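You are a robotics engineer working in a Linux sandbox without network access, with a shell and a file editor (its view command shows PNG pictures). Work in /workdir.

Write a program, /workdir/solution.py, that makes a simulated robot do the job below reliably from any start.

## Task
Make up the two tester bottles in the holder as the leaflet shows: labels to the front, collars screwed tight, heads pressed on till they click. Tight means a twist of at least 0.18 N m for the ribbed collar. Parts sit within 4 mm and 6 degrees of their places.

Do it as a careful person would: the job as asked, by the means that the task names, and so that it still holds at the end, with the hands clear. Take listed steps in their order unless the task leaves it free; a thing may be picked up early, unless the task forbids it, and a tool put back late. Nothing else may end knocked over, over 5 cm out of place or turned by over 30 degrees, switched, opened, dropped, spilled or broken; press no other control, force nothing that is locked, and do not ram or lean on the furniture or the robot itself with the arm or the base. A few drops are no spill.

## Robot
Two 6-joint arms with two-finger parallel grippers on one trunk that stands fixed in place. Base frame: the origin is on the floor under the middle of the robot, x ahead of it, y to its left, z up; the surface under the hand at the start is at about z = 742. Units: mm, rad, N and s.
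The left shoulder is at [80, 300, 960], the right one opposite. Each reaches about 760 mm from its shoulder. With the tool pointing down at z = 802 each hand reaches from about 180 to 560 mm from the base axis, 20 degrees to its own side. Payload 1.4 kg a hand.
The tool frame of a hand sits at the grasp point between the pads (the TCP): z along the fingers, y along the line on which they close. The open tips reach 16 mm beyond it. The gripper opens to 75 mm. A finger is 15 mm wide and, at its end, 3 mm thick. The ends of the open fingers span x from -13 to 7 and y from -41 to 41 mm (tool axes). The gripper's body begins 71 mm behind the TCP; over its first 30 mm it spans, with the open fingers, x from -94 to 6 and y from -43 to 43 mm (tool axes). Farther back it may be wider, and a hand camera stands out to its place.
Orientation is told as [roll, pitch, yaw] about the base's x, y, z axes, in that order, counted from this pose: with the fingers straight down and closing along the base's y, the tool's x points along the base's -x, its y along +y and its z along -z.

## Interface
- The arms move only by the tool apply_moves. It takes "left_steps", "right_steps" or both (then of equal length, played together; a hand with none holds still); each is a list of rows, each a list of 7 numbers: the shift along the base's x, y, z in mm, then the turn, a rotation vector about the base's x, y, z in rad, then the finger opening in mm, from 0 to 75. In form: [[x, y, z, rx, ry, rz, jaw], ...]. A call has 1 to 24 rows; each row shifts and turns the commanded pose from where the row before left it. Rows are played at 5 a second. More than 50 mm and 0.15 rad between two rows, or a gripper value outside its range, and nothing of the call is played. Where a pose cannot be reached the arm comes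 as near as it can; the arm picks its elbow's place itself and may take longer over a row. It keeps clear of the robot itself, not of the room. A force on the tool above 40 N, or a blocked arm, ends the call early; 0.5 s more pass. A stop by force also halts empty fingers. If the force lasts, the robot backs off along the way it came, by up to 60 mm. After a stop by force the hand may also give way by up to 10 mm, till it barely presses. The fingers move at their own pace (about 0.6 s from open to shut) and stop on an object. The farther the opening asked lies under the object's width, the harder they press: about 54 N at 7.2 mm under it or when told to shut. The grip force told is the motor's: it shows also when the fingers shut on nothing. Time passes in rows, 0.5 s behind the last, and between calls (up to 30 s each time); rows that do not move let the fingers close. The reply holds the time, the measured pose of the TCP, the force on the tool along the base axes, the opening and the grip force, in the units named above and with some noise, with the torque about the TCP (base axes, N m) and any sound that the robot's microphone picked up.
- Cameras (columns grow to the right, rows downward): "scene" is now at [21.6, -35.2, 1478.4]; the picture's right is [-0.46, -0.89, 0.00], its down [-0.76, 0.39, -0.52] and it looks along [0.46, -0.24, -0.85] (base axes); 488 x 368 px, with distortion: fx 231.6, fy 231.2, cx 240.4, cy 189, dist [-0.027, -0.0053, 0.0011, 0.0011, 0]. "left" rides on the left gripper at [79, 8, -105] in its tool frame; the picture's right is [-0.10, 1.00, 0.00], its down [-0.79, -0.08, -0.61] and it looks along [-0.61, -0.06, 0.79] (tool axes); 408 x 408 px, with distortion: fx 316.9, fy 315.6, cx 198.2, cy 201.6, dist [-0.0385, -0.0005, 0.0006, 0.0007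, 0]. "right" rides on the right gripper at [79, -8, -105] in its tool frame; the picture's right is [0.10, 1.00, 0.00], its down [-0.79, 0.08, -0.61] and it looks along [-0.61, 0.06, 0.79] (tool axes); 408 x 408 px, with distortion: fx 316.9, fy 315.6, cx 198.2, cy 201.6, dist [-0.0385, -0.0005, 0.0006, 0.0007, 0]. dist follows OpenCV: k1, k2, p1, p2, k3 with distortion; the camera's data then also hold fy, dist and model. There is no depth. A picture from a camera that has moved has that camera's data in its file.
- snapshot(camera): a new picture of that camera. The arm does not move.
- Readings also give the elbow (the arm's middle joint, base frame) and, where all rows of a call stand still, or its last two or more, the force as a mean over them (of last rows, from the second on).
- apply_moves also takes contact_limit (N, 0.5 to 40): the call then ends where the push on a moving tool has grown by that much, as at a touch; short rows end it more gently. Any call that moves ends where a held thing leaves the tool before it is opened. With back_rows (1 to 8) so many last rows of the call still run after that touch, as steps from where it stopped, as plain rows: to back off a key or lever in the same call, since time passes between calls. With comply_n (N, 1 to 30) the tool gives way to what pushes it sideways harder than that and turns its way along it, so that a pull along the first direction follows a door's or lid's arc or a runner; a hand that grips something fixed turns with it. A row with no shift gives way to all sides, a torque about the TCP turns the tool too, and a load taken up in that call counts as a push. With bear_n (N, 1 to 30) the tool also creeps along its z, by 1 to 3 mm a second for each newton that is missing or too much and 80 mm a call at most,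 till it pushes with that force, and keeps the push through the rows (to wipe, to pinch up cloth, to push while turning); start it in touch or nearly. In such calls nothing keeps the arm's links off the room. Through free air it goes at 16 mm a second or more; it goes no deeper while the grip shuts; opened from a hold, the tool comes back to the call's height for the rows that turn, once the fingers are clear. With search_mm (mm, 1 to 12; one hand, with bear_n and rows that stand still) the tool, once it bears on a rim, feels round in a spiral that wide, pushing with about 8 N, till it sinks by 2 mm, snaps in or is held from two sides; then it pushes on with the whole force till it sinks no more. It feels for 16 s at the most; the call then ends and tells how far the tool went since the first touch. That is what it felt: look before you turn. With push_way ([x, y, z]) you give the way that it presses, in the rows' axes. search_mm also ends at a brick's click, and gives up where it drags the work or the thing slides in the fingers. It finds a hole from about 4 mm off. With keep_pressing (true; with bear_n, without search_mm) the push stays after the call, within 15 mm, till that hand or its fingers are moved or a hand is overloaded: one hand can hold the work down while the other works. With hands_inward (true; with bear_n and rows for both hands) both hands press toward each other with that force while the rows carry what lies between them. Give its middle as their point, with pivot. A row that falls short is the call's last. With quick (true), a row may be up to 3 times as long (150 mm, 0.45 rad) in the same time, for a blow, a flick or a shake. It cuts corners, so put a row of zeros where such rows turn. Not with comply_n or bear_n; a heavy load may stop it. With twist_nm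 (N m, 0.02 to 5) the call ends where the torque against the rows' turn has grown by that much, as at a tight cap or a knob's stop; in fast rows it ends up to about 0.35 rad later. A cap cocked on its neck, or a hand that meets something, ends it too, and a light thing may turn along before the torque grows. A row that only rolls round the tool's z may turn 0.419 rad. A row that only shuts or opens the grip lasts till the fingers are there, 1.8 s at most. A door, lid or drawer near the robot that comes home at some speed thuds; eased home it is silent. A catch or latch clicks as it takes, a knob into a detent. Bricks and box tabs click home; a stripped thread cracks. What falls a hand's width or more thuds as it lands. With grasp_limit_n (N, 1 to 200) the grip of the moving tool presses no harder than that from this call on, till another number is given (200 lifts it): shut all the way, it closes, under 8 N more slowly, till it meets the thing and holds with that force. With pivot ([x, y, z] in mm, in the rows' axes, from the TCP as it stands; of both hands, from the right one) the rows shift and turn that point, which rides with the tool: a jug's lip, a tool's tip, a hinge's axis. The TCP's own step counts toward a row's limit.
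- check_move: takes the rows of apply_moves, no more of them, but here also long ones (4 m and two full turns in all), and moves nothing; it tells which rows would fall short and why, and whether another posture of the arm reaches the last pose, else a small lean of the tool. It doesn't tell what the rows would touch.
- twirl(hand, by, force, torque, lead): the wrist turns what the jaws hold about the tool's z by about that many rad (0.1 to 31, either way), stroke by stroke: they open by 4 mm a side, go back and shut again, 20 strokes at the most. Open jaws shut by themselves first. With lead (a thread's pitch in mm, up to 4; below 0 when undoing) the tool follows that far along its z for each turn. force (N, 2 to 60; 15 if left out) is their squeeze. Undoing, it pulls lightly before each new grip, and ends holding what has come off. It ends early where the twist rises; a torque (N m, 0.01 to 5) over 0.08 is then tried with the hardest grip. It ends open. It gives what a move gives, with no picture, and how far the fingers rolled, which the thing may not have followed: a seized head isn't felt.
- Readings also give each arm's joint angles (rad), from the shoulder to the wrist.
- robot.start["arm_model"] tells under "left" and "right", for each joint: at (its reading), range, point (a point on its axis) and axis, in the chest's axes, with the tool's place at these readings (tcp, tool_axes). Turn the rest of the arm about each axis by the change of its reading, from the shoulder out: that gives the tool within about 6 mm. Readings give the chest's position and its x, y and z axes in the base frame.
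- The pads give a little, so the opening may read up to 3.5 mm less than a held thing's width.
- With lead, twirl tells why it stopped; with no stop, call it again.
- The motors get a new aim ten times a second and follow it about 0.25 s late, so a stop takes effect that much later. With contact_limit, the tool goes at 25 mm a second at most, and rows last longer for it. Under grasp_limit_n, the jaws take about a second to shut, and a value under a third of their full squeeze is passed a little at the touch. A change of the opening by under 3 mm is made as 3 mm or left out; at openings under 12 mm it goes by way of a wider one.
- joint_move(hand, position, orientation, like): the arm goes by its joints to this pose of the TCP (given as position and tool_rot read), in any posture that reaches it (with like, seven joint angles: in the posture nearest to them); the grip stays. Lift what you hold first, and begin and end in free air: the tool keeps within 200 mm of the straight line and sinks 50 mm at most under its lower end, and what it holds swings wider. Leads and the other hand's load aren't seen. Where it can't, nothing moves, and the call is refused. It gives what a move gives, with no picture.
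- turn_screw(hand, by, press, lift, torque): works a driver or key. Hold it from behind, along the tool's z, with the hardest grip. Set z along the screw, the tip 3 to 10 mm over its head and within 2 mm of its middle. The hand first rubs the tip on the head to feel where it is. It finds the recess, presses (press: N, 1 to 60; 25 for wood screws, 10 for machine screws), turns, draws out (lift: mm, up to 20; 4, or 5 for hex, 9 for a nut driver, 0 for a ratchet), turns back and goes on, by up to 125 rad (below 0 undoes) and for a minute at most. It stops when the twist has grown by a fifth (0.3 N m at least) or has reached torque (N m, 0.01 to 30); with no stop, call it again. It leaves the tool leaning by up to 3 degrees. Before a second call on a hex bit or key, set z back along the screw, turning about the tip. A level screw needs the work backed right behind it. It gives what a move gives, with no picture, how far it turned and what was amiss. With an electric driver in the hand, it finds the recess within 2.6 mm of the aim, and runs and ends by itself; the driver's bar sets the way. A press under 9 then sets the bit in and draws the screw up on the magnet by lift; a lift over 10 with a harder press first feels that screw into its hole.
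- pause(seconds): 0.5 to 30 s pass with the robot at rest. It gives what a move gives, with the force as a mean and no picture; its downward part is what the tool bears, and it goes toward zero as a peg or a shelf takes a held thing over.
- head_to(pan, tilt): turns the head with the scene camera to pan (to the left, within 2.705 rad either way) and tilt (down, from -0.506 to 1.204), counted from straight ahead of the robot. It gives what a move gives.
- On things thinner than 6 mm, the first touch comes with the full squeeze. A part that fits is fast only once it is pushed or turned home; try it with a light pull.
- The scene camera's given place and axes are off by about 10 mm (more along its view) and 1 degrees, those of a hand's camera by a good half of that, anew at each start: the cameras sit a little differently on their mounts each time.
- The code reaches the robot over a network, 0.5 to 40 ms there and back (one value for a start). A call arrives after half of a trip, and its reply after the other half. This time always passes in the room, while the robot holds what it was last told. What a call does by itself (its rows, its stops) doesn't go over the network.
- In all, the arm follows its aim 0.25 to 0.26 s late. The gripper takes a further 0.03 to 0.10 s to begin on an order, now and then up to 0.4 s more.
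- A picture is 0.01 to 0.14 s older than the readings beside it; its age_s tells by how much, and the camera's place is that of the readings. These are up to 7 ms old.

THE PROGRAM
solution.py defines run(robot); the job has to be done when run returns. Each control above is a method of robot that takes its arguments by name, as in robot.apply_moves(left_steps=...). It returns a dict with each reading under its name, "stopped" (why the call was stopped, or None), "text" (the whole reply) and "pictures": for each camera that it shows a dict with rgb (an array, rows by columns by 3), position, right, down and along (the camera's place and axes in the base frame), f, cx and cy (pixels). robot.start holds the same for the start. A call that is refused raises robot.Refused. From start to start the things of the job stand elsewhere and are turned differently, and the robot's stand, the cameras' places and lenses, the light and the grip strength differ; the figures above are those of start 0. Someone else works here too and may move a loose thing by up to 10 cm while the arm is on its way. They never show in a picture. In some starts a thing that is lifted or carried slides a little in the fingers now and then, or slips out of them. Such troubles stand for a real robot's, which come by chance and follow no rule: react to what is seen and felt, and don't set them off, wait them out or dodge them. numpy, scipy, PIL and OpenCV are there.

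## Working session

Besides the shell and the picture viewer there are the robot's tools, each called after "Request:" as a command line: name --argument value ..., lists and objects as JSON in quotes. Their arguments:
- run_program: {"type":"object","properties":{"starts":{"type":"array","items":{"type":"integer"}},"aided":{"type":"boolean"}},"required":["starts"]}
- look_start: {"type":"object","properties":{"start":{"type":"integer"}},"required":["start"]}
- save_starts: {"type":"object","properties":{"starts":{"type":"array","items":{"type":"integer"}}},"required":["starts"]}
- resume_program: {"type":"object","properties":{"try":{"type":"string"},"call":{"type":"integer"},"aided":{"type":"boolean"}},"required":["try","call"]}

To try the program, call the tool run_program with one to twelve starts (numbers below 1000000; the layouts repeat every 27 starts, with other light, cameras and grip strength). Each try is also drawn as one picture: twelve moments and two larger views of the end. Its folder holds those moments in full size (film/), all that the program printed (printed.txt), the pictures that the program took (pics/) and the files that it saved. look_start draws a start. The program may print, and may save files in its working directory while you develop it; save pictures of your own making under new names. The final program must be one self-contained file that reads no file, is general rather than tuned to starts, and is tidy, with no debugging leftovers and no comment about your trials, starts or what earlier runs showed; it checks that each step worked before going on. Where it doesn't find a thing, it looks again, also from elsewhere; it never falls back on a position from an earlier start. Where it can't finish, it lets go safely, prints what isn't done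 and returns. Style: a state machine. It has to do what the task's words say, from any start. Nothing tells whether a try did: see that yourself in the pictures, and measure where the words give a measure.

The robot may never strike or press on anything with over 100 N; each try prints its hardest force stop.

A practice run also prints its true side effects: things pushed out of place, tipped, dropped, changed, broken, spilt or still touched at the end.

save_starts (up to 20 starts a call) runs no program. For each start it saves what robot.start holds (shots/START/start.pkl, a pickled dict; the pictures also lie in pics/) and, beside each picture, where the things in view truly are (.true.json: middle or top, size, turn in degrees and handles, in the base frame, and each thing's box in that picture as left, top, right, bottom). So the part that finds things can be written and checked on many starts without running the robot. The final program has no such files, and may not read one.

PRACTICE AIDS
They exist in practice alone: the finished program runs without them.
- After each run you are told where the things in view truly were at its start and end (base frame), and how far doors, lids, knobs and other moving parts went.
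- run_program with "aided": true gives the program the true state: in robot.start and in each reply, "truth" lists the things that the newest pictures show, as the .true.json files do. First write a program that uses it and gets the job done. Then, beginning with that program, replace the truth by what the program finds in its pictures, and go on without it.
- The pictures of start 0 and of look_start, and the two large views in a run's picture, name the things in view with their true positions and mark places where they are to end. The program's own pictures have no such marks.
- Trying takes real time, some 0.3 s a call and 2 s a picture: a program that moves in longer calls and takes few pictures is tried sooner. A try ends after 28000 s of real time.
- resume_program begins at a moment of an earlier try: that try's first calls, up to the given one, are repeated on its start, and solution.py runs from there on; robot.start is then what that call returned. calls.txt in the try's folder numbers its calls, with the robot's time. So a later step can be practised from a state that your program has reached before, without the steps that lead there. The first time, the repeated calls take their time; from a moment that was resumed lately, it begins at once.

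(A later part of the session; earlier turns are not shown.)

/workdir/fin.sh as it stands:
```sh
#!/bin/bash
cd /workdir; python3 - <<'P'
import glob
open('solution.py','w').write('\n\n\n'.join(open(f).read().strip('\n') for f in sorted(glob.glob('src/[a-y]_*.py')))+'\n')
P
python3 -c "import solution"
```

```bash
cd /workdir && ./fin.sh && cat src/j_job.py
```

```text
# ------------------------------------------------------------------------------------------ job

BOTTLE_HOLDS = (Hold(height=147, width=23.4, force=25, pad=(-2, 0, 4)),)
RING_HOLDS = (Hold(height=10.5, width=36.5, force=12, pad=(0, 0, 9)),)
PUMP_HOLDS = (Hold(height=166, width=11.4, force=20, pad=(-1, 0, 6)),
              Hold(height=128, width=13.6, force=20, pad=(0, 0, 11), spare=True),
              *(Hold(height=height, width=5.1, force=20, pad=(0, 0, 12), spare=True) for height in (95, 55, 15)))
COLLAR_HOLDS = (Hold(height=13, width=32, force=20, pad=(-1, 0, 7)),
                Hold(height=10, width=32, force=20, pad=(0, 0, 10.5), spare=True))
HEAD_HOLDS = (Hold(height=16, width=24, force=30, pad=(-1, 0, 6), azimuths=(-20, -10, 0, 10, 20, 160, 170, 180, 190, 200)),
              Hold(height=14.5, width=24, force=20, pad=(0, 0, 12), azimuths=(-130, -50, 0, 50, 130, 180), spare=True),
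              Hold(height=3, width=16.6, force=20, pad=(0, 0, 11), spare=True))
PUMP_SEAT = NECK_TOP - FLANGE
RACK_PLACES = shift([(RACK_X, y, RACK_TOP - FLANGE) for y in (RACK_HOLE_Y, -RACK_HOLE_Y)])
THREAD_LENGTH, THREAD_PITCH = 6.0, 3.0
FIRM_GRIP, HARDEST_PRESS, EMPTY_GAP = 45, 31, 2
SCREWING, PROVING = (29, 0.45), (11, 0.38)  # the pace of a stroke and the twist that ends it
PROOFS = 5  # how often in a row a collar has to withstand the twist
GIVE, SKID = 5 * DEG, 15 * DEG  # how far the hand turns on a tight collar: as its pads give, and if they skid on the ribs
SNAP_TURN = 2 * DEG  # how far a head turns clockwise as it goes home
SETBACKS_PER_STEP, PICKS_PER_STEP = 8, 16


def leaflet(world):
    """The steps in the leaflet's order, the green bottle's part before the pink one's."""
    steps = [Step(bottle, BOTTLE_HOLDS, world.holder, shift((POCKET_X, y, PLATE_TOP)), (POCKET_TOP - PLATE_TOP,))
             for bottle, y in zip(world.bottles, (POCKET_Y, -POCKET_Y))]
    for parts, holds, seat, gates, proud in ((world.rings, RING_HOLDS, SHOULDER_TOP, (NECK_TOP - SHOULDER_TOP,), 0),
                                             (world.pumps, PUMP_HOLDS, PUMP_SEAT, (FLANGE + 2, 36), 0),
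                                             (world.collars, COLLAR_HOLDS, NECK_TOP - 15, (53, 35, 25, 16), THREAD_LENGTH),
                                             (world.heads, HEAD_HOLDS, PUMP_SEAT + STEM_STEP, (STEM_TOP - STEM_STEP,), 0)):
        steps += [Step(part, holds, bottle, shift(seat * Z), gates, proud) for part, bottle in zip(parts, world.bottles)]
    return steps


class State(Enum):
    SURVEY = auto()
    INSPECT = auto()
    CHOOSE = auto()
    LOCATE = auto()
    PICK = auto()
    RAKE = auto()
    HAND_OVER = auto()
    SET_ASIDE = auto()
    CARRY = auto()
    INSERT = auto()
    PRESS = auto()
    RELEASE = auto()
    CHECK = auto()
    TIGHTEN = auto()
    RECOVER = auto()
    FINISH = auto()
    DONE = auto()


class Job:
    """The state machine. Each state is a method that gives the next state, or raises Trouble."""

    def __init__(self, robot):
        self.robot, self.world = robot, World(robot.start)
        self.planner = Planner(self.world)
        self.hands = {arm: Hand(robot, self.planner, arm) for arm in self.world.arms.values()}
        self.eyes = Eyes(robot, self.planner, self.hands)
        self.steps = leaflet(self.world)
        self.step, self.transfer = self.steps[0], None
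        self.state = self.fallback = State.SURVEY
        self.failures = (Trouble, robot.Refused, ValueError)

    @property
    def hand(self):
        return self.hands[self.transfer.arm]

    @property
    def helper(self):
        return self.hands[self.world.other(self.transfer.arm)]

    def run(self):
        while self.state is not State.DONE:
            self.advance()

    def advance(self):
        try:
            self.state = getattr(self, self.state.name.lower())()
        except self.failures as trouble:
            print(f"{self.step}: {trouble}")
            self.step.setbacks += 1
            self.state = State.RECOVER if self.step.setbacks <= SETBACKS_PER_STEP else State.FINISH

    def survey(self):
        """Clears the view and finds the large things with the head's camera, or else with the raised hands."""
        world, (left, right) = self.world, self.hands.values()
        for hand in (left, right):
            hand.swing()
            self.eyes.set_camera(hand.arm)
        wanted = [world.holder, world.pump_board, *world.bottles, world.bottle_board]
        for thing in wanted:
            world.lose(thing)
        for hand, angle in ((None, 0), (None, 25), (None, -25), (left, -20), (right, -20), (None, 10), (None, -10)):
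            if hand:
                hand.swing(angle * DEG)
                self.eyes.look(hand.arm.name)
            else:
                self.robot.head_to(pan=angle * DEG, tilt=1.0)
                self.eyes.look("scene")
            if all(thing.known or self.eyes.find(thing, origin(world.holder.pose) if world.holder.known else BENCH_MIDDLE, 480)
                   for thing in wanted):
                for bottle in world.bottles:
                    self.eyes.find(bottle, origin(bottle.pose), 50)
                self.fallback = State.INSPECT
                return State.INSPECT
            if hand:
                hand.swing()
        raise Trouble(f"the {next(thing.name for thing in wanted if not thing.known)} is not to be seen")

    def inspect(self):
        """Looks at the work with each hand, which finds the small parts and the arm's own errors."""
        world = self.world
        for arm, board, parts in ((world.arms["left"], world.bottle_board, world.rings),
                                  (world.arms["right"], world.pump_board, world.collars + world.heads)):
            middle = carry(world.holder.pose, 30 * Z)
            for part in parts:
                world.lose(part, board.pose)
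            self.hands[world.other(arm)].park()
            self.eyes.go_and_look(arm, middle, distance=400, behind=[world.holder])
            for aside in (-25 * DEG, 25 * DEG):
                spot = carry(board.pose, 60 * Z)
                matches = self.eyes.go_and_look(arm, spot, arm.bearing(spot) + aside, 300)
                for part in parts:
                    if not part.known or matches[part].due > 30 and matches[part].share < 0.65:
                        self.eyes.find(part, spot, 220)
            if board is world.pump_board:
                for pump, place in zip(world.pumps, board.pose @ RACK_PLACES):
                    world.put(pump, place, spread((1, 1, 0), (1.5, 1.5, 0.3)), board, frame=place @ shift(FLANGE * Z))
                self.eyes.go_and_look(arm, carry(board.pose, (RACK_X, 0, RACK_TOP)), distance=260, dip=20 * DEG, behind=[board])
            for aside in (-30 * DEG, 30 * DEG):
                self.eyes.go_and_look(arm, middle, arm.bearing(middle) + aside, 240, behind=[world.holder])
            self.hands[arm].park()
        self.fallback = State.CHOOSE
        return State.CHOOSE

    def choose(self):
        """Takes the first step that is not done, after a glance whether the large things still stand where they did."""
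        step = next((step for step in self.steps if not step.done), None)
        if step is None:
            return State.FINISH
        self.step = step
        self.eyes.glance("scene")
        if step.placed:
            return State.TIGHTEN
        if not step.part.known:
            return State.LOCATE
        if not step.part.hand:
            return State.PICK
        if self.transfer.stop is None:
            return State.CARRY
        return State.HAND_OVER if self.transfer.sequel else State.SET_ASIDE

    def views_of(self, point, dip, behind=()):
        """Brings one hand's camera after the other to see a point."""
        for arm in sorted(self.hands, key=lambda arm: -arm.side * point[1]):
            self.hands[self.world.other(arm)].park()
            azimuth = arm.bearing(point) + self.world.random.normal(0, 0.15 * self.step.setbacks)
            if self.eyes.go_and_look(arm, point, azimuth, 260, dip, behind):
                yield arm

    def locate(self):
        """Searches for the part: in the seat or the rack that it may have dropped into, then on the bench, from
        the place where it was last seen outward."""
        world, step, part = self.world, self.step, self.step.part
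        last = carry(part.pose, part.shape.middle) * (X + Y) + origin(world.table.pose) * Z
        nests = [(step.base, step.seat @ shift(step.proud * Z), State.CHECK)]
        nests += [(world.pump_board, place, State.PICK) for pump, place in zip(world.pumps, RACK_PLACES) if pump is part]
        for base, place, onward in nests:
            pinch = place @ shift(step.hold.height * Z)
            if np.linalg.norm((origin(base.pose @ pinch) - last)[:2]) < 70:
                for _ in self.views_of(origin(base.pose @ pinch), 25 * DEG, [base, *world.stack_on(base)]):
                    if self.eyes.confirm(part, base.pose @ place, base.pose @ pinch, base):
                        return onward
        for spot in self.search_spots(last):
            for arm in self.views_of(spot + 55 * Z, 55 * DEG):
                if any(self.eyes.examine(arm, part, hint) for hint in self.eyes.hints(part, spot, 250)):
                    return State.PICK
        raise Trouble("it is nowhere to be seen")

    def search_spots(self, last):
        """Where to look: at the last place, where the head's camera makes the part out, and round about."""
        yield last
        for hand in self.hands.values():
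            hand.park()
        self.eyes.look("scene")
        yield from self.eyes.hints(self.step.part, last, 450)
        yield from last + 170 * compass(6)

    def pick(self):
        """Grips the part and lifts it free."""
        self.step.picks += 1
        if self.step.picks > PICKS_PER_STEP:
            raise Trouble("no grip on it has served")
        if not self.plan_transfer():
            return State.RAKE
        self.helper.park()
        self.grasp(self.transfer)
        self.hand.move(shift(self.planner.lift_height(self.step.part) * Z) @ self.hand.arm.pose)
        return State.CHOOSE

    def grasp(self, transfer):
        """Goes up to the part under the hand's camera and shuts the fingers on it."""
        world, part = self.world, self.step.part
        hand, arm, hold, grip = self.hands[transfer.arm], transfer.arm, transfer.hold, transfer.grip
        hand.open(min(hand.opening, hold.opening))
        hand.travel(backed_off(part.pose @ grip))
        hand.open(hold.opening)
        world.loosen(part, spread((0, 0, 3), (2, 2, 0)), shift(origin(part.pose @ grip)))
        self.expect(self.eyes.glance(arm.name)[part].good)
        self.check_nozzle()
        hand.move(backed_off(part.pose @ grip, 18))
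        self.expect(not self.eyes.look(arm.name)[part].bad)
        hand.settle(part.pose @ grip, 0.8)
        self.expect(not self.eyes.look(arm.name)[part].bad)
        hand.shut(hold.force)
        if not -5 < arm.gap - hold.width < 2 or arm.gap < EMPTY_GAP:
            raise Trouble("the fingers missed it")
        self.transfer = transfer
        self.take_up()

    def plan_transfer(self):
        """Finds a grip, if need be with a narrow opening or a spare hold. Of two parts that are alike,
        the other may go first."""
        step = self.step
        alike = [each for each in self.steps if each.part.shape is step.part.shape and each.part.known and not each.placed]
        for spares, slack, each in itertools.product((False, True), (16, 8), alike):
            self.transfer = cheapest(self.planner.transfer(replace(step, part=each.part), replace(hold, slack=slack))
                                     for hold in step.holds if (hold.spare or each.toppled) == spares)
            if self.transfer:
                step.part, each.part = each.part, step.part
                return True
        return False

    def rake(self):
        """Draws a part that can't be gripped where it is into the open with the shut fingers."""
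        part, stroke = self.step.part, self.planner.rake(self.step)
        if not stroke:
            self.world.lose(part)
            raise Trouble("it can't be got at")
        arm, (outside, *tools), run = stroke
        hand, ways = self.hands[arm], shift(-origin(part.pose)) @ tools
        self.hands[self.world.other(arm)].park()
        hand.open(0.0)
        hand.travel(outside)
        for way in ways:
            self.eyes.look(arm.name)
            hand.move(shift(origin(part.pose)) @ way, 6)
        hand.move(outside)
        self.world.lose(part, shift(run) @ part.pose)
        return State.LOCATE

    def expect(self, seen):
        """A part that is not seen at its place is given up for lost, unless a hand holds it."""
        if not seen:
            if not self.step.part.hand:
                self.world.lose(self.step.part)
            raise Trouble("it is not where it was")

    def check_nozzle(self):
        if self.step.part in self.world.heads and not self.eyes.heading_holds(self.step.part):
            raise Trouble("its nozzle points another way than it seemed")

    def take_up(self):
        """Enters the part as held: the fingers have brought its axis into their middle plane."""
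        part, arm = self.step.part, self.transfer.arm
        across, pinch = arm.pose[:3, 1], carry(part.pose, self.transfer.hold.height * Z)
        centred = aligned(part.pose, z_axis(part.pose) - across * (across @ z_axis(part.pose)), pinch)
        centred = shift(across * (across @ (origin(arm.pose) - pinch))) @ centred
        self.world.put(part, centred, spread(3, (1.5, 0.7, 1.5)), beside=arm, hand=arm, frame=arm.pose)

    def tool_for(self, goal):
        """The tool pose that brings the held part to a goal; a round part keeps its heading."""
        part = self.step.part
        if part.shape.round:
            goal = pose(aligned(part.pose, z_axis(goal))[:3, :3], origin(goal))
        return goal @ inverse(part.local)

    def watch(self, sway=0.0):
        """Looks with both hands how the held part sits in the fingers and over its base, which a touch may sway."""
        world, part, base, tool = self.world, self.step.part, self.step.base, self.hand.arm.pose
        if base in world.bottles:
            world.jostle(world.stack_on(base), spread((0.5, 0.5, 0.3), (0.3, 0.3, 0)), base.pose)
            world.tie(base, world.holder, aligned(base.pose, z_axis(world.holder.pose)), spread((sway + 0.1, sway + 0.1, 90), 100))
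        self.world.loosen(part, spread(0.7, 0.4), tool)
        return [self.eyes.track(part, hand.arm.name, spread((2, 6, 2), (3, 1, 3)), tool) for hand in (self.hand, self.helper)]

    def bring_helper(self, points, behind):
        """Has the free hand look at the held part from the side."""
        arm = self.transfer.arm
        facing = np.arctan2(-arm.pose[0, 1], arm.pose[1, 1])
        return self.eyes.go_and_look(self.helper.arm, points, facing + arm.side * 85 * DEG, 220, 20 * DEG, behind)

    def hand_over(self):
        """Holds a part that was picked up the wrong way round out to the other hand."""
        part, giver, hold = self.step.part, self.hand, self.transfer.hold
        self.helper.park()
        giver.travel(self.transfer.stop @ self.transfer.grip)
        self.world.loosen(part, spread((2, 6, 2), (2, 0.5, 2)), giver.arm.pose)
        self.bring_helper(carry(part.pose, self.step.hold.height * Z), [part])
        if not any(match.good for match in self.watch()):
            raise Trouble("it can't be made out in the fingers")
        picks = [[0 if arm is giver.arm else np.inf] for arm in self.hands]
        meeting = self.planner.handover(self.step, hold, inverse(part.local)[None], np.array(picks))
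        if meeting is None:
            return State.SET_ASIDE
        self.helper.park()
        giver.travel(meeting.stop @ meeting.grip)
        self.grasp(meeting.sequel)
        giver.open(hold.opening)
        giver.withdraw()
        return State.CHOOSE

    def set_aside(self):
        """Puts the part down on the table, to take it again with another grip."""
        part, hand, stop = self.step.part, self.hand, self.transfer.stop
        if stop is None or self.transfer.sequel:
            stop = self.planner.nearest_stop(part, self.transfer.hold)
        self.helper.park()
        hand.travel(shift(30 * Z) @ stop @ inverse(part.local))
        self.bring_helper(carry(part.pose, part.shape.middle), [part])
        self.watch()
        hand.move(self.tool_for(shift(6 * Z) @ stop), 6)
        self.watch()
        hand.move(self.tool_for(stop), 3)
        self.let_go()
        self.world.set_down(part, stop, 3)
        hand.withdraw()
        if not self.eyes.look(hand.arm.name)[part].good or self.step.setbacks > 1:
            self.world.lose(part)
        return State.CHOOSE

    def let_go(self):
        part, hand = self.step.part, self.hand
        self.world.put(part, part.pose, spread(2, 2), beside=part, frame=hand.arm.pose)
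        hand.open(self.transfer.hold.opening)

    def carry(self):
        """Brings the part over its seat."""
        step, hand, arm = self.step, self.hand, self.transfer.arm
        part, rise = step.part, step.entry + self.planner.HOVER
        tools = step.goal @ turn(Z, np.arange(0, 360, 5) * DEG if part.shape.round else np.zeros(1)) @ inverse(part.local)
        stack = self.world.stack_on(step.base)
        cost = self.planner.handling_cost(arm, tools, rise, self.transfer.hold, stack + [part])
        if not np.isfinite(cost.min()):
            return State.SET_ASIDE
        self.helper.park()
        hand.travel(shift(rise * Z) @ tools[cost.argmin()])
        self.world.jostle(stack, (1 + step.setbacks) * spread((0, 0, 1), (1, 1, 0)), step.base.pose)
        self.world.loosen(part, spread((1, 3, 1), (1.5, 0.3, 1.5)), arm.pose)
        if self.bring_helper(carry(step.goal, np.outer(step.entry + np.array([-10, 0, 15]), Z)), stack + [part])[step.base].bad:
            raise Trouble(f"the {step.base.name} is not where it was")
        if not any(match.good for match in self.watch()):
            raise Trouble("it can't be made out in the fingers")
        if np.linalg.norm(step_between(arm.pose, self.tool_for(step.goal))[:3]) > 14 * DEG:
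            raise Trouble("it has turned in the fingers")
        return State.PRESS if part in self.world.heads else State.INSERT

    def line_up(self, above):
        """Steers the held part by sight to a pose in the frame of its seat."""
        for _ in range(4):
            self.hand.settle(self.tool_for(self.step.goal @ above), 0.7)
            self.watch()
            if np.linalg.norm((origin(self.step.offset) - origin(above))[:2]) < 1:
                break

    def insert(self):
        """Lowers the part through each narrow place; where it catches, it is lifted and tried a little aside."""
        step, hand = self.step, self.hand
        for gate in step.gates:
            for tries, aside in enumerate([0 * Z, 0 * Z, *1.3 * compass(4)]):
                if tries or gate == step.entry or np.linalg.norm(origin(step.offset) - (gate + 4) * Z) > 1.5:
                    self.line_up(shift((gate + 4) * Z + aside))
                hand.move(self.tool_for(step.goal @ shift((gate - 6) * Z + aside)), 5)
                self.watch(sway=2)
                if origin(step.offset)[2] < gate - 2:
                    break
            else:
                raise Trouble("it catches on the way to its seat")
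        hand.move(self.tool_for(step.goal @ shift((step.proud + 0.3) * Z)), 5)
        return State.RELEASE

    def press(self):
        """Presses the head on until it clicks. It can't be turned after that, so its nozzle is checked first."""
        step, hand, ahead = self.step, self.hand, turn(Z, SNAP_TURN)
        hand.shut(FIRM_GRIP)
        self.eyes.look(hand.arm.name)
        self.check_nozzle()
        self.line_up(ahead @ shift((step.entry + 3) * Z))
        hand.move(self.tool_for(step.goal @ ahead @ shift((step.entry - 2) * Z)), 3)
        home = self.tool_for(step.goal @ ahead)
        step.done = hand.press(home, HARDEST_PRESS)
        hand.move(home)
        return State.RELEASE

    def release(self):
        self.world.jostle(self.world.stack_on(self.step.base), spread((0, 0, 0.5), (0.7, 0.7, 0)), self.step.base.pose)
        self.let_go()
        self.hand.withdraw()
        return State.CHECK

    def check(self):
        """Sees whether the part stays at its seat; the head's camera has the best view of a label."""
        step, world = self.step, self.world
        if step.part in world.bottles:
            self.eyes.look("scene")
        pinch = step.part.pose @ shift(step.hold.height * Z)
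        matches = [self.eyes.track(step.part, arm.name, spread(5, 4), pinch)
                   for arm in sorted(self.hands, key=lambda arm: -np.linalg.norm(origin(arm.pose) - origin(pinch)))]
        seen = any(match.good for match in matches)
        self.expect(seen or step.done)
        if not seen or not step.sits(step.proud):
            raise Trouble("it does not sit right")
        if step.part in world.heads and not step.done and origin(step.offset)[2] > 1.2:
            raise Trouble("it did not click")
        world.tie(step.part, step.base, self.levelled(step.proud), spread((0.3, 0.3, 30), (3, 3, 0.4)))
        step.placed, step.done = True, not step.proud
        return State.CHOOSE

    def levelled(self, height):
        """The part's pose at a height over its seat, turned as it is now."""
        goal = self.step.goal
        return pose(aligned(self.step.part.pose, z_axis(goal))[:3, :3], carry(goal, height * Z))

    def tighten(self):
        """Takes the collar with a grip that has room to turn, and screws it tight."""
        step, world = self.step, self.world
        arm, tools = self.planner.stroke(step)
        hand, grips = self.hands[arm], inverse(step.goal) @ tools
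        self.transfer = Transfer(arm, step.hold, grips[0])
        self.helper.park()
        hand.open(min(hand.opening, step.hold.opening))
        hand.travel(backed_off(shift(step.proud * Z) @ tools[0]))
        hand.open(step.hold.opening)
        world.jostle(world.stack_on(step.base), step.setbacks * spread(0.5, (1, 1, 0)), step.base.pose)
        step.placed = not self.eyes.track(step.part, arm.name, spread(1, (1, 1, step.proud)), step.goal).bad
        self.expect(step.placed)
        proud = np.clip(origin(step.offset)[2], 0, step.proud)
        hand.move(shift(proud * Z) @ step.goal @ grips[0])
        self.eyes.look(arm.name)
        tight = self.screw(grips, proud)
        hand.withdraw()
        world.jostle(world.stack_on(step.base), spread((0.1, 0.1, 2), (1.5, 1.5, 0)), step.base.pose)
        for each in self.steps:
            if each.base is step.base and each.placed:
                play = 1.2 if each.part in world.rings else 0.4
                world.put(each.part, each.goal, spread((0.2, 0.2, 0), (play, play, 2 if each is step else 0.3)), step.base,
                          frame=step.goal)
        if not self.eyes.look(arm.name)[step.part].good or not step.sits() or not tight:
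            raise Trouble("it did not go down tight")
        step.done = True
        return State.CHOOSE

    def screw(self, grips, proud):
        """Turns the collar stroke by stroke until it keeps withstanding the twist from a new grip, so that letting
        go does not loosen it; tells whether it came to that."""
        step, hand, arm = self.step, self.hand, self.hand.arm
        swept = np.abs(np.unwrap(heading(grips)) - heading(grips[0]))
        withstood, resisted = 0, False
        for _ in range(int(6 * np.pi / swept[-1]) + 6 * PROOFS):
            heights = np.maximum(proud - swept / (2 * np.pi) * THREAD_PITCH, 0)
            hand.shut(FIRM_GRIP)
            start = arm.pose
            resisted = hand.twist(shift(np.outer(heights - 0.7 * (proud > 0), Z)) @ step.goal @ grips, *(PROVING if resisted else SCREWING))
            turned = -heading(arm.pose @ inverse(start))
            withstood = withstood + 1 if resisted and turned < SKID else 0
            proud = 0.0 if resisted else heights[-1]
            self.world.put(step.part, self.levelled(proud), spread(0, 0), beside=step.part)
            hand.open(step.hold.opening)
            if withstood >= (PROOFS if turned < GIVE else 2 * PROOFS):
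                return True
            hand.follow(arm.solve(shift(proud * Z) @ step.goal @ grips[swept <= max(turned, 0)][::-1]), 45)
        return False

    def recover(self):
        """Gets the hands clear after a setback, and notes a part that has left the fingers. A head that is on its
        stem is never pulled at; any other part that keeps giving trouble is taken anew."""
        step = self.step
        hands = sorted(self.hands.values(), key=lambda hand: hand.load is not None)
        for hand in hands:
            hand.keep_still()
            if hand.load and hand.arm.gap < EMPTY_GAP:
                self.world.lose(hand.load)
            if hand.load in self.world.heads and step.is_in():
                return State.RELEASE
            hand.get_clear()
        if step.part.hand and step.setbacks % 2 == 0:
            return State.SET_ASIDE
        for hand in hands:
            hand.park()
        return self.fallback

    def finish(self):
        """Puts down what is still held, draws the hands clear and tells what is not done."""
        for means in (self.release,) if self.step.is_in() else (self.set_aside, self.release):
            with contextlib.suppress(*self.failures):
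                if self.step.part.hand:
                    means()
        for hand in self.hands.values():
            with contextlib.suppress(*self.failures):
                hand.get_clear()
                hand.park()
        undone = [str(step) for step in self.steps if not (step.placed and step.done)]
        print("Not done: " + "; ".join(undone) if undone else "Both testers are made up.")
        return State.DONE


def run(robot):
    Job(robot).run()
```

```bash
cd /workdir && cat src/h_eyes.py src/g_hands.py src/c_vision.py
```

```text
# -------------------------------------------------------------------------------------- looking

class Eyes:
    """Takes pictures, keeps the world up to date with them, and searches for what is missing."""

    def __init__(self, robot, planner, hands):
        self.robot, self.planner, self.world, self.hands = robot, planner, planner.world, hands
        self.picture = None

    def snapshot(self, camera):
        self.picture = Picture(camera, self.robot.snapshot(camera=camera)["pictures"][camera])
        return self.world.attend(self.picture)

    def look(self, camera):
        """Updates all known things from a new picture and tells how each matched."""
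        known = [thing for thing in self.world.things if thing.known and thing is not self.world.table]
        matches = collections.defaultdict(Match, self.world.observe(self.snapshot(camera), known))
        for bottle in self.world.bottles:
            if matches[bottle].share > 0.4 and self.label_is_behind(bottle):
                self.world.put(bottle, bottle.pose @ turn(Z, np.pi), spread(0, 0), beside=bottle, hand=bottle.hand)
        return matches

    def label_is_behind(self, bottle):
        """Whether the latest picture shows a bottle's label on the side that is taken for its back."""
        picture, camera = self.picture, self.world.camera_pose(self.picture)
        facing = unit(carry(inverse(bottle.pose), origin(camera)) - 80 * Z)[0]
        patch = carry(bottle.pose, [(19.5 * np.sign(facing), y, z) for y in (-10, 0, 10) for z in range(60, 111, 5)])
        sight, pixels = patch - origin(camera), picture.project(carry(inverse(camera), patch))
        depth = cast(self.world.in_sight(picture.camera, [bottle]), origin(camera), unit(sight), shrink=-4)[0]
        shown = picture.shows(pixels) & (depth > np.linalg.norm(sight, axis=1))
        if abs(facing) < 0.3 or shown.sum() < 9:
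            return False
        dye = sample(picture.tone, pixels[shown, None])[:, 0, 1] / PAINT_TONE[bottle.shape.paint, 1]
        return np.mean(dye > 0.55 if facing < 0 else np.abs(dye) < 0.3) > 0.8

    def track(self, thing, camera, slack, frame):
        """Looks at a thing that may have shifted by the slack; tells how it matched."""
        world = self.world
        match = self.look(camera)[thing]
        if match.due >= 10 and match.share < 0.78:
            memory = world.remember()
            world.loosen(thing, slack, frame)
            shifted = world.observe(self.picture, [thing])[thing]
            if shifted.good and shifted.share > match.share + 0.08 and shifted.due > 0.7 * match.due:
                return shifted
            world.recall(memory)
        return match

    def glance(self, camera):
        """Looks, and searches anew for whatever stands loose and does not match any more."""
        matches = self.look(camera)
        for thing, match in matches.items():
            if match.due >= 40 and match.share < 0.5 and self.world.stands_loose(thing):
                self.find(thing, origin(thing.pose), 140)
        return matches

    def heading_holds(self, thing):
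        """Tries a thing at all headings in the latest picture, and turns it if clearly more of its edges show at another."""
        world, trials = self.world, []
        before, front = world.remember(), thing.pose[:3, 0]
        for angle in range(0, 360, 20):
            world.put(thing, thing.pose @ turn(Z, angle * DEG), spread((0, 0, 8), (1, 1, 0)), thing, thing.hand)
            match = world.observe(self.picture, [thing])[thing]
            holds = angle_between(thing.pose[:3, 0], front) < 12 * DEG
            trials.append((match.due * (match.share - 0.5) + 5 * holds, holds, world.remember()))
            world.recall(before)
        _, holds, memory = max(trials, key=lambda trial: trial[0])
        world.recall(before if holds else memory)
        return holds

    def confirm(self, thing, at, frame, beside):
        """Tries whether the latest picture shows a thing at about this pose, and enters it there if so."""
        memory = self.world.remember()
        self.world.put(thing, at, spread((3, 3, 10), (2, 2, 4)), beside, frame=frame)
        match = self.world.observe(self.picture, [thing])[thing]
        if match.due < 30 or match.share < 0.65:
            self.world.recall(memory)
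        return thing.known

    def find(self, thing, near, radius):
        """Looks for a thing in the latest picture."""
        return Finder(self.world, [self.picture], thing, near, radius).find()

    def hints(self, thing, near, radius):
        """Where a thing seems to be in the latest picture."""
        return Finder(self.world, [self.picture], thing, near, radius).hints()

    def examine(self, arm, thing, spot):
        """Looks for a thing at a spot from three sides, which tells how it lies."""
        azimuth = arm.bearing(spot) + self.world.random.normal(0, 0.15)
        pictures = [self.picture for aside, dip in ((-45, 35), (45, 35), (0, 60))
                    if self.go_and_look(arm, spot + 10 * Z, azimuth + aside * DEG, 250, dip * DEG)]
        return bool(pictures) and Finder(self.world, pictures, thing, spot, 120).find()

    def go_and_look(self, arm, points, azimuth=None, distance=280, dip=45 * DEG, behind=()):
        """Brings a hand's camera to see some points; gives the matches, none if there is no such view."""
        hand, points = self.hands[arm], np.atleast_2d(points)
        azimuth = arm.bearing(points.mean(0)) if azimuth is None else azimuth
        tool = self.planner.viewpoint(arm, points, azimuth, distance, hand.margin() + 10, dip, behind)
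        if tool is None:
            return collections.defaultdict(Match)
        hand.travel(tool)
        hand.open(WIDE_OPEN)
        return self.look(arm.name)

    def set_camera(self, arm):
        """Finds how a hand's camera sits on its mount from the outline of the fingers."""
        for opening in (35, WIDE_OPEN):
            self.hands[arm].open(opening)
            self.world.observe(self.snapshot(arm.name), [arm])
# --------------------------------------------------------------------------------------- moving

class Hand:
    """Moves one arm and its fingers. Poses are the tool's true ones, as far as the world knows them."""
    ROWS = 24
    PARKED = 50 * DEG
    GIVE_PER_NM = 1 / np.array([80, 80, 80, 10, 10, 10]) + Arm.SAG_PER_NM

    def __init__(self, robot, planner, arm):
        self.robot, self.planner, self.world, self.arm = robot, planner, planner.world, arm
        self.aim, self.opening, self.reply = arm.read_pose, WIDE_OPEN, robot.start

    @property
    def load(self):
        return next((thing for thing in self.world.things if thing.hand is self.arm), None)

    def play(self, aims, **options):
        """Leads the commanded pose through some aims, a row for each."""
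        poses = np.array([self.aim, *aims])
        steps = step_between(poses[:-1], poses[1:])
        rows = np.column_stack([steps[:, 3:], steps[:, :3], [self.opening] * len(steps)]).tolist()
        for first in range(0, len(rows), self.ROWS):
            self.reply = self.robot.apply_moves(**{self.arm.name + "_steps": rows[first:first + self.ROWS]}, **options)
            for arm in self.world.arms.values():
                arm.take_readings(self.reply)
            if self.reply["stopped"] or "short" in self.reply["text"]:
                self.aim = self.arm.read_pose
                raise Trouble(f"the {self.arm.name} arm {self.reply['stopped'] or 'fell short'}")
        self.aim = poses[-1]

    def lag(self):
        """How far the tool stands from its aim: under 3 mm in free air, more where it touches something."""
        return np.linalg.norm(origin(self.aim) - origin(self.arm.read_pose))

    def bearing(self):
        """The force with which the tool presses down."""
        return self.reply[self.arm.name + "_contact_force"][2]

    def follow(self, joints, stride, **options):
        """Moves along a close row of joint readings, by up to stride mm a row and gentler at both ends."""
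        joints = np.vstack([joints_for(self.arm.side, self.aim), joints])
        if joint_room(joints).min() < min(0, joint_room(joints[0])):
            raise Trouble(f"the {self.arm.name} arm is at the end of its reach")
        poses = link_frames(self.arm.side, joints)[-1]
        pieces = step_between(poses[:-1], poses[1:])
        lengths = np.maximum(np.linalg.norm(pieces[:, 3:], axis=1), 330 * np.linalg.norm(pieces[:, :3], axis=1))
        covered = np.concatenate([[0], np.cumsum(lengths)])
        pace = np.ones(int(covered[-1] / stride) + 2)
        pace[[0, -1]] = 0.5
        marks = np.cumsum(pace) / pace.sum() * covered[-1]
        self.play(link_frames(self.arm.side, np.column_stack([np.interp(marks, covered, joint) for joint in joints.T]))[-1], **options)
        if self.lag() < 3:
            self.aim = stepped(self.aim, 0.3 * step_between(self.aim, self.arm.read_pose))

    def move(self, tool, stride=12):
        """Moves straight to a pose."""
        start = self.arm.frames(joints_for(self.arm.side, self.aim))[-1]
        self.follow(self.arm.solve(stepped(start, np.linspace(0, 1, 30)[1:, None] * step_between(start, tool))), stride)

    def withdraw(self, tool=None):
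        """Backs off, or moves straight to a pose, with the tool turned as much as the arm's reach needs."""
        turns = np.array(sorted(itertools.product(range(-15, 16, 5), repeat=3), key=np.linalg.norm)) * DEG
        ends = stepped(backed_off(self.arm.pose) if tool is None else tool, np.hstack([turns, 0 * turns]))
        self.move(ends[np.argmax(joint_room(self.arm.solve(ends)) > 0.02)])

    def get_clear(self):
        """Lifts the load free; without one, opens the fingers and backs off from whatever is close."""
        arm = self.arm
        if self.load:
            self.withdraw(shift(self.planner.lift_height(self.load) * Z) @ arm.pose)
        elif min(self.planner.clearance(arm, arm.joints)) < 12:
            self.open(self.opening or min(arm.gap + 12, WIDE_OPEN))
            self.withdraw()

    def settle(self, tool, within):
        """Moves to a pose and works off what the joints' friction leaves over; it stays higher if it bears on something."""
        for _ in range(4):
            self.move(tool, 8)
            if self.bearing() > 7:
                tool = shift(1.5 * Z) @ tool
            elif np.linalg.norm((origin(tool) - origin(self.arm.pose)) * [1, 1, 0.5]) < within:
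                break

    def twist(self, tools, stride, torque):
        """Turns what is gripped along a row of poses; tells whether the twist rose to the torque."""
        try:
            self.follow(self.arm.solve(tools[1:]), stride, twist_nm=torque)
        except Trouble:
            if "torque" not in (self.reply["stopped"] or ""):
                raise
            return True
        return False

    def press(self, tool, newtons):
        """Presses straight down through a pose, harder and harder up to a force; tells whether it clicked.
        The aim leads by what each soft joint gives, so that the tool does not swerve."""
        arm = self.arm
        for push in np.arange(1.0, 30, 1.5):
            sunk = np.clip(origin(tool)[2] - origin(arm.pose)[2], -10, 20)
            torques = push * np.concatenate([np.cross(Z, origin(arm.pose)), -Z]) @ arm.joint_twists() / 1000
            self.follow([arm.solve(shift(-sunk * Z) @ tool) + self.GIVE_PER_NM * torques], 10)
            if any(sound in str(self.reply.get("heard")) for sound in ("snap", "click")):
                return True
            if self.bearing() > newtons:
                break
        return False

    def margin(self):
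        """The room to keep on a free way, given how well the hand's place among the things is known."""
        return 15 + 3 * np.linalg.norm(self.world.doubt(self.world.holder, self.arm, self.arm.pose)[3:])

    def sweep(self, waypoints, stride=40):
        """Moves through free air by the joints, after which the tool stands at its aim."""
        self.follow(np.vstack([np.linspace(a, b, 40)[1:] for a, b in zip(waypoints, waypoints[1:])]), stride)
        lag = self.lag()
        if lag > 3:
            self.aim = self.arm.read_pose
        return lag

    def travel(self, tool):
        """Goes to a pose on a free way."""
        for _ in range(2):
            if self.sweep(self.planner.route(self.arm, self.arm.solve(tool), self.margin()), 28 if self.load else 40) < 6:
                return
        raise Trouble(f"the {self.arm.name} arm is held up")

    def rest_pose(self, azimuth):
        return self.arm.foot @ turn(Z, azimuth) @ shift((270, 0, 80)) @ leaning(0, 15 * DEG)

    def swing(self, outward=PARKED):
        """Draws the hand up and in, then swings it round: safe before anything is known of the bench."""
        side = self.arm.side
        poses = np.array([self.rest_pose(-side * self.arm.joints[0]), self.rest_pose(side * outward)])
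        self.sweep([self.arm.joints, *joints_for(side, poses)])

    def park(self):
        home = self.rest_pose(self.arm.side * self.PARKED)
        if np.linalg.norm(origin(home) - origin(self.arm.pose)) > 60:
            self.travel(home)

    def keep_still(self):
        self.play([self.aim] * 2)

    def open(self, opening):
        if self.opening != opening:
            self.opening = opening
            self.keep_still()

    def shut(self, force):
        self.opening = 0.0
        self.play([self.aim] * 3, grasp_limit_n=force)

# -------------------------------------------------------------------------------------- vision

OPPONENTS = np.array([[1 / 3, 1 / 3, 1 / 3], [-0.5, 1, -0.5], [0.5, 0, -0.5]], np.float32)


def sample(image, pixels):
    flat = pixels.reshape(len(pixels), -1, 2).astype(np.float32)
    values = cv2.remap(image, flat, None, cv2.INTER_LINEAR, borderMode=cv2.BORDER_REPLICATE)
    return values.reshape(pixels.shape[:-1] + image.shape[2:])


class Picture:
    """One picture with its lens; points and rays are in the camera's frame."""

    def __init__(self, camera, data):
        self.camera = camera
        left, _, right = np.linalg.svd(np.column_stack([data["right"], data["down"], data["along"]]))
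        self.read_pose = pose(left @ right, data["position"])
        self.focal = np.array([data["f"], data.get("fy", data["f"])])
        self.centre = np.array([data["cx"], data["cy"]])
        self.distortion = np.array(data.get("dist", np.zeros(5)), float)
        self.size = np.array(data["rgb"].shape[1::-1])
        self.colour = cv2.GaussianBlur(np.asarray(data["rgb"], np.float32), (0, 0), 0.7)
        self.tone = np.log(self.colour + 12) @ OPPONENTS.T

    def distort(self, flat):
        k1, k2, p1, p2, k3 = self.distortion
        x, y = flat[..., 0], flat[..., 1]
        r2 = np.minimum(x * x + y * y, 3.0)
        scale = 1 + r2 * (k1 + r2 * (k2 + r2 * k3))
        return np.stack([x * scale + 2 * p1 * x * y + p2 * (r2 + 2 * x * x),
                         y * scale + 2 * p2 * x * y + p1 * (r2 + 2 * y * y)], -1)

    def project(self, points):
        flat = np.clip(points[..., :2] / np.maximum(points[..., 2:], 1e-3), -9, 9)
        return self.distort(flat) * self.focal + self.centre

    def rays(self, pixels):
        flat = wanted = (pixels - self.centre) / self.focal
        for _ in range(6):
            flat = flat + wanted - self.distort(flat)
        return unit(np.concatenate([flat, np.ones_like(flat[..., :1])], -1))

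    def shows(self, pixels, border=4):
        return np.all((pixels > border) & (pixels < self.size - 1 - border), -1)


def cast(bodies, eye, rays, shrink=0.0):
    """What each ray meets among (shape, pose) bodies: distance, paint, normal, and body and solid number."""
    depth, normal = np.full(len(rays), np.inf), np.zeros((len(rays), 3))
    paint, source = np.zeros(len(rays), int), np.full((len(rays), 2), -1)
    for body, (shape, T) in enumerate(bodies):
        local_eye, local_rays = carry(inverse(T), eye), rays @ T[:3, :3]
        enter, leave, _, _ = ray_span(shape.box, local_eye, local_rays)
        near = np.flatnonzero((enter < leave) & (leave > 0) & (enter < depth))
        for number, solid in enumerate(shape.solids if len(near) else ()):
            reach, facing = solid.hit(local_eye, local_rays[near], shrink)
            closer = reach < depth[near]
            rows = near[closer]
            depth[rows], normal[rows] = reach[closer], facing[closer] @ T[:3, :3].T
            paint[rows], source[rows] = PAINT[solid.paint], (body, number)
    return depth, paint, normal, source


def lit(paint, normal):
    """The tone of painted faces under the light from above."""
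    return PAINT_TONE[paint] + SKYLIGHT * (normal[..., 2:] - 1) * X


class Outline:
    """The edge points that some bodies should show in a picture, and the contrast due across each."""
    SPACING = 2.5

    def __init__(self, picture, camera, subjects, bodies, shadows=()):
        eye, to_camera = origin(camera), inverse(camera)
        edges = np.vstack([shape.edges for shape, _ in subjects])
        owner = np.concatenate([np.full(len(shape.edges), i) for i, (shape, _) in enumerate(subjects)])
        point = np.vstack([carry(T, shape.edges[:, :3]) for shape, T in subjects])
        tangent = np.vstack([shape.edges[:, 3:6] @ T[:3, :3].T for shape, T in subjects])
        rounding = edges[:, 6:7]
        across = np.cross(tangent, point - eye)
        sine = np.clip(rounding / (np.linalg.norm(across, axis=1, keepdims=True) + 1e-9), -1, 1)
        point = point + rounding * (unit(across) * np.sqrt(1 - sine ** 2) + np.cross(tangent, unit(across)) * sine)
        reach = np.linalg.norm(point - eye, axis=1)
        across = np.cross(tangent, unit(point - eye))
        length = edges[:, 7] * np.linalg.norm(across, axis=1) * picture.focal[0] / reach
        chosen = np.arange(len(point)) * 0.618034 % 1 < length / self.SPACING
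        keep = np.flatnonzero(chosen & picture.shows(picture.project(carry(to_camera, point))))
        keep = keep[cast(bodies, eye, unit(point[keep] - eye), shrink=0.6)[0] > reach[keep] - 0.5]

        ray, aside = unit(point[keep] - eye), unit(across[keep]) * np.maximum(1.3 / picture.focal[0], 0.8 / reach[keep, None])
        (depth_a, paint_a, normal_a, source_a), (depth_b, paint_b, normal_b, source_b) = (
            cast(bodies, eye, unit(ray + side * aside)) for side in (1, -1))
        apart = np.abs(np.minimum(depth_a, 1e4) - np.minimum(depth_b, 1e4)) > 8
        creased = np.sum(normal_a * normal_b, 1) < 0.6
        one_solid = np.all(source_a == source_b, 1)
        real = ((paint_a != paint_b) | apart | creased) & ~(one_solid & (rounding[keep, 0] != 0))
        real &= np.minimum(depth_a, depth_b) > reach[keep] - 25
        contrast = lit(paint_a, normal_a) - lit(paint_b, normal_b)
        keep = keep[real]

        self.picture, self.owner, self.reach = picture, owner[keep], reach[keep]
        self.contrast = contrast[real]
        self.variance = (PAINT_SPREAD[paint_a] ** 2 + PAINT_SPREAD[paint_b] ** 2)[real] + (0.3 * self.contrast) ** 2
        for shadow in shadows:
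            self.variance[:, 0] += 2 * np.exp(-np.sum((point[keep] - shadow) ** 2, 1) / 22 ** 2)
        self.outward = np.where(depth_a > depth_b, 1.0, -1.0)[real] * ~one_solid[real]
        local = carry(to_camera, point[keep])
        self.pixel = picture.project(local)
        by_shift = np.stack([picture.project(local + 0.01 * axis) - self.pixel for axis in camera[:3, :3]], -1) * 100
        self.by_twist = np.concatenate([np.cross(point[keep, None], by_shift), by_shift], -1)
        self.along = unit(np.einsum("nij,nj->ni", by_shift, tangent[keep]))
        self.normal = self.along[:, ::-1] * [1, -1]

    def __len__(self):
        return len(self.owner)

    def rough_match(self, rows, pixels, blur):
        """How well each trial placing of some edge points shows their contrast in a blurred picture."""
        tone = cv2.GaussianBlur(self.picture.tone, (0, 0), blur)
        probe = self.normal[rows] * (blur + 0.5)
        telling = self.contrast[rows] / self.variance[rows]
        vague = 1 / (np.sum(telling * self.contrast[rows], 1) + 1)
        seen = sample(tone, pixels + probe) - sample(tone, pixels - probe)
        return np.tanh(vague * (3 * np.einsum("knc,nc->kn", seen, telling) + 7 * vague * np.abs(seen[..., 0])))

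    def crossings(self, width):
        """The picture's edges within width of each point, along its normal: offsets and their merit."""
        steps = np.arange(-width - 2, width + 2.1, 0.5)
        line = self.pixel[:, None] + steps[:, None] * self.normal[:, None]
        colour = np.mean([sample(self.picture.colour, line + k * self.along[:, None]) for k in (-1.2, 0, 1.2)], 0)
        slope = np.linalg.norm(colour[:, 2:] - colour[:, :-2], axis=2)
        before, here, after = slope[:, 2:-4], slope[:, 3:-3], slope[:, 4:-2]
        offset = steps[4:-4] + 0.25 * np.clip((before - after) / (before - 2 * here + after - 1e-6), -1, 1)
        tone = np.log(colour + 12) @ OPPONENTS.T
        seen = tone[:, 8:] - tone[:, :-8]
        misfit = np.sum((seen - 0.8 * self.contrast[:, None]) ** 2 / self.variance[:, None], 2)
        strongest = cv2.dilate(here, np.ones((1, 13)))
        merit = here ** 2 / (here ** 2 + 16) * here / (strongest + 1e-6) / (1 + (misfit / 7) ** 2)
        return offset, merit * ((here >= before) & (here > after))
```

```bash
cd /workdir && cat dev/z_dev.py; ls runs/052_start223 runs/052_start223/st | head -30; grep '@@' runs/052_start223/log.txt | head -50
```

```text
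# ---- development harness
import pickle, os, time, io, traceback, sys
np.set_printoptions(suppress=True, linewidth=220, precision=1)
_G = globals()
_L = dict(calls=0, pics=0, job=None, f=None, truth={}, clock=0)
def log(*a):
    print(*a, file=_L['f'], flush=True)
def _short(t):
    w = _L['job'].world
    n = ''.join(x[:2] for x in t.name.split())
    for g in (w.pumps, w.collars, w.heads):
        if t in g: n += str(g.index(t))
    return n
def _statics():
    d = {k: v for k, v in _G.items() if isinstance(v, (Shape, Hold, type)) and not k.startswith('_')}
    d.update({f'State.{s.name}': s for s in State})
    return d
def _dump(job, path):
    ids = {id(v): k for k, v in _statics().items()}; ids[id(job.robot)] = 'robot'; ids[id(job.failures)] = 'none'
    class P(pickle.Pickler):
        def persistent_id(self, o):
            return 'none' if isinstance(o, Picture) else ids.get(id(o))
    with open(path, 'wb') as f: P(f).dump(job)
def _load(path, robot):
    d = _statics(); d['robot'] = robot; d['none'] = None
    class U(pickle.Unpickler):
        def persistent_load(self, k): return _G[k + 'S'][0] if k.endswith('_HOLD') else d[k]
    job = U(open(path, 'rb')).load(); w = job.world
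    if not hasattr(w, 'floor_heights'): w.floor_heights = {w.holder: PLATE_TOP, w.bottle_board: BOARD_TOP, w.pump_board: BOARD_TOP}
    job.planner.arms = list(w.arms.values())
    if robot: job.failures = (Trouble, robot.Refused, ValueError)
    if not hasattr(job, 'fallback'): job.fallback = State.CHOOSE
    for i, s in enumerate(job.steps): s.holds = (BOTTLE_HOLDS, RING_HOLDS, PUMP_HOLDS, COLLAR_HOLDS, HEAD_HOLDS)[i // 2]
    return job
class _Robot:
    def __init__(s, r): s._r = r; s.start = r.start; s.Refused = r.Refused
    def __getattr__(s, n):
        def call(**kw):
            _L['calls'] += 1
            r = getattr(s._r, n)(**kw)
            if n == 'snapshot':
                _L['pics'] += 1; _L['truth'] = r.get('truth') or []
                job = _L['job']; d = dict(r['pictures'][kw['camera']]); d['rgb'] = cv2.imencode('.png', np.asarray(d['rgb']))[1]
                pickle.dump((kw['camera'], d, _L['truth']), open(f"st/p{_L['pics']:03d}.pkl", 'wb')); _dump(job, f"st/p{_L['pics']:03d}.job")
            elif n == 'apply_moves':
                h = 'left' if 'left_steps' in kw else 'right'; R = np.array(kw[h + '_steps'])
                o = {k: v for k, v in kw.items() if not k.endswith('steps')}
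                extra = {k: v for k, v in r.items() if not k.startswith(('left_', 'right_', 'left joints', 'right joints', 'chest', 'head', 'text', 'pictures', 'clock', 'truth', 'stop'))}
                log(f"   c{_L['calls']} t{r['clock']:.0f} {h[0]} n{len(R)} d{R[:, :3].sum(0)} r{R[:, 3:6].sum(0) / DEG} j{R[-1, 6]:.0f} {o or ''} -> {np.array(r[h + '_position'])} F{np.array(r[h + '_contact_force'])} M{r[h + '_moment']} g{r[h + '_finger_gap']}/{r[h + '_finger_force']} {(r['stopped'] or '')[:70]} {extra or ''}{_yaw(r)}")
            elif n != 'head_to':
                log(f"   c{_L['calls']} {n} {kw}", {k: v for k, v in r.items() if not k.startswith(('chest', 'head', 'text', 'pictures', 'truth')) and not any(x in k for x in ('elbow', 'joint', 'rot'))})
            return r
        return call
_NM = {'holder': 'bottle holder', 'green ring': 'green neck ring', 'pink ring': 'pink neck ring', 'collar': 'ribbed collar', 'head': 'pump head'}
def _true(t):
    c = carry(t.pose, t.shape.middle)
    T = [x for x in _L['truth'] if x['name'] == _NM.get(t.name, t.name)]
    return min(T, key=lambda x: np.linalg.norm(c - x['centre'])) if T else None
def _yaw(r):
    job = _L['job']
    if job.state is not State.TIGHTEN or not r.get('truth'): return ''
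    _L['truth'] = r['truth']; a, b = _true(job.step.part), _true(job.step.base)
    return f" Y{(b['yaw'] - a['yaw']) % 360:.0f}" if a and b else ''
def _rel(job):
    st = job.step
    if not st or not st.part.known: return ''
    p = st.part; o = ''
    r = to_twist(inverse(st.goal) @ p.pose)
    if np.linalg.norm(r[3:5]) < 30: o += f" seat{r[3:]} ax{z_axis(inverse(st.goal) @ p.pose)[:2] / DEG}" + ('' if p.shape.round else f" yaw{r[2] / DEG:.1f}") + f" btilt{tilt(st.base.pose) / DEG:.1f}"
    if p.hand: o += f" inhand{carry(p.local, st.hold.height * Z)} a{z_axis(p.local)[:2] / DEG}"
    for t in (p, st.base):
        x = _true(t)
        if x: o += f" T{carry(t.pose, t.shape.middle) - x['centre']}" + (f"/{x.get('tilt')}" if x.get('tilt') else '')
    return o
def _wrap(cls, name, after):
    f = getattr(cls, name)
    def g(self, *a, **k):
        r = f(self, *a, **k); after(self, r, *a, **k); return r
    setattr(cls, name, g)
def _after_obs(w, m, pic, subjects, seek=True, **k):
    if seek and _L['f'] and sys._getframe(2).f_code.co_name not in ('try_out', 'heading_holds', '<listcomp>'): log(f"  p{_L['pics']} {pic.camera[0]} " + ' '.join(f"{_short(k)}{v.due}:{v.share * 100:.0f}" for k, v in m.items() if v.due) + _rel(_L['job']))
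_wrap(World, 'observe', _after_obs)
_wrap(Finder, 'hints', lambda s, r: _L['f'] and log('  hints', *r, (lambda x: x and (x['centre'], x.get('yaw'), x.get('tilt')))(_true(s.thing)) or ''))
_wrap(Finder, 'find', lambda s, r: _L['f'] and (t := s.thing) and log(f"  find {_short(t)} {r} {origin(t.pose)} h{heading(t.pose) / DEG:.0f} t{tilt(t.pose) / DEG:.0f}", (lambda x: x and (x['centre'], x.get('yaw'), x.get('tilt')))(_true(t)) or ''))
_adv = Job.advance
class _Stop(BaseException): pass
def _advance(job):
    i = next((i for i, s in enumerate(job.steps) if s is job.step), -1)
    log(f"== {job.state.name} step{i} {job.step.part.name if job.step else ''} call{_L['calls']} cpu{time.process_time():.0f}")
    _dump(job, f"st/c{_L['calls']}_{job.state.name}.job")
    if STOP and STOP(job, i): raise _Stop
    _adv(job)
Job.advance = _advance
Trouble.__init__ = lambda s, *a: (Exception.__init__(s, *a), _L['f'] and 'torque grew' not in a[0] and log('!! Trouble', a[0][:110]), None)[2]
def run(robot):
    os.makedirs('st', exist_ok=True); _L['f'] = open('log.txt', 'w'); robot = _Robot(robot)
    if RESUME:
        job = _load(RESUME, robot); _L['calls'] = int(os.path.basename(RESUME)[1:].split('_')[0])
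    else: job = Job(robot)
    _L['job'] = job
    try:
        if EXPERIMENT: EXPERIMENT(job)
        else: job.run()
    except _Stop: pass
    except Exception: log(traceback.format_exc()); print(traceback.format_exc()[-400:])
    log(f"end calls{_L['calls']} pics{_L['pics']} cpu{time.process_time():.0f}")
STOP = RESUME = EXPERIMENT = None
_wrap(Hand, 'play', lambda h, r, *a, **k: _L['f'] and h.lag() > 2 and log('      lag', origin(h.aim) - origin(h.arm.read_pose), (joints_for(h.arm.side, h.aim) - h.arm.joints) * 1000))
runs/052_start223:
calls.txt
film
film.png
log.txt
pics
printed.txt
solution.py
st

runs/052_start223/st:
c0_SURVEY.job
c105_CHOOSE.job
c106_CARRY.job
c111_INSERT.job
c120_RELEASE.job
c122_CHECK.job
c124_CHOOSE.job
c125_PICK.job
c12_INSPECT.job
c130_RECOVER.job
c133_CHOOSE.job
c134_LOCATE.job
c143_PICK.job
c152_CHOOSE.job
c153_CARRY.job
c158_INSERT.job
c168_RELEASE.job
c170_CHECK.job
c172_CHOOSE.job
@@ T 155 29.9  Y299
@@ o 156 48.1  Y299
@@ s 157 30.7  Y294
@@ T 158 30.2  Y295
@@ o 159 48.1  Y295
@@ s 160 30.9  Y295
@@ T 161 29.9  Y298
@@ o 162 48.1  Y298
@@ s 163 31.2  Y297
@@ T 164 29.9  Y301
@@ o 165 48.1  Y301
@@ s 166 30.9  Y292
@@ T 167 30.2  Y295
@@ o 168 48.1  Y295
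@@ s 169 29.9  Y282
@@ T 170 29.9  Y294
@@ o 171 48.1  Y295
@@ s 172 30.2  Y279
@@ T 173 30.2  Y294
@@ o 174 48.1  Y294
@@ s 175 29.9  Y280
@@ T 176 29.9  Y294
@@ o 177 48.1  Y276
@@ s 178 30.7  Y276
@@ T 179 30.7  Y295
@@ o 180 47.6  Y295
@@ s 181 30.9  Y295
@@ T 182 29.9  Y300
@@ o 183 48.1  Y300
@@ s 184 31.2  Y301
@@ T 185 31.2  Y300
@@ o 186 48.1  Y300
@@ s 187 31.2  Y300
@@ T 188 31.2  Y300
@@ o 189 48.1  Y300
@@ s 190 30.9  Y300
@@ T 191 31.2  Y302
@@ o 192 48.1  Y275
@@ s 193 30.7  Y275
@@ T 194 30.7  Y294
@@ o 195 47.6  Y294
@@ T 224 30.2  Y295
@@ o 225 48.1  Y294
@@ s 226 30.7  Y294
@@ T 227 30.7  Y295
@@ o 228 47.6  Y295
@@ s 229 30.7  Y295
@@ T 230 30.7  Y295
@@ o 231 47.6  Y296
@@ s 232 30.4  Y296
```

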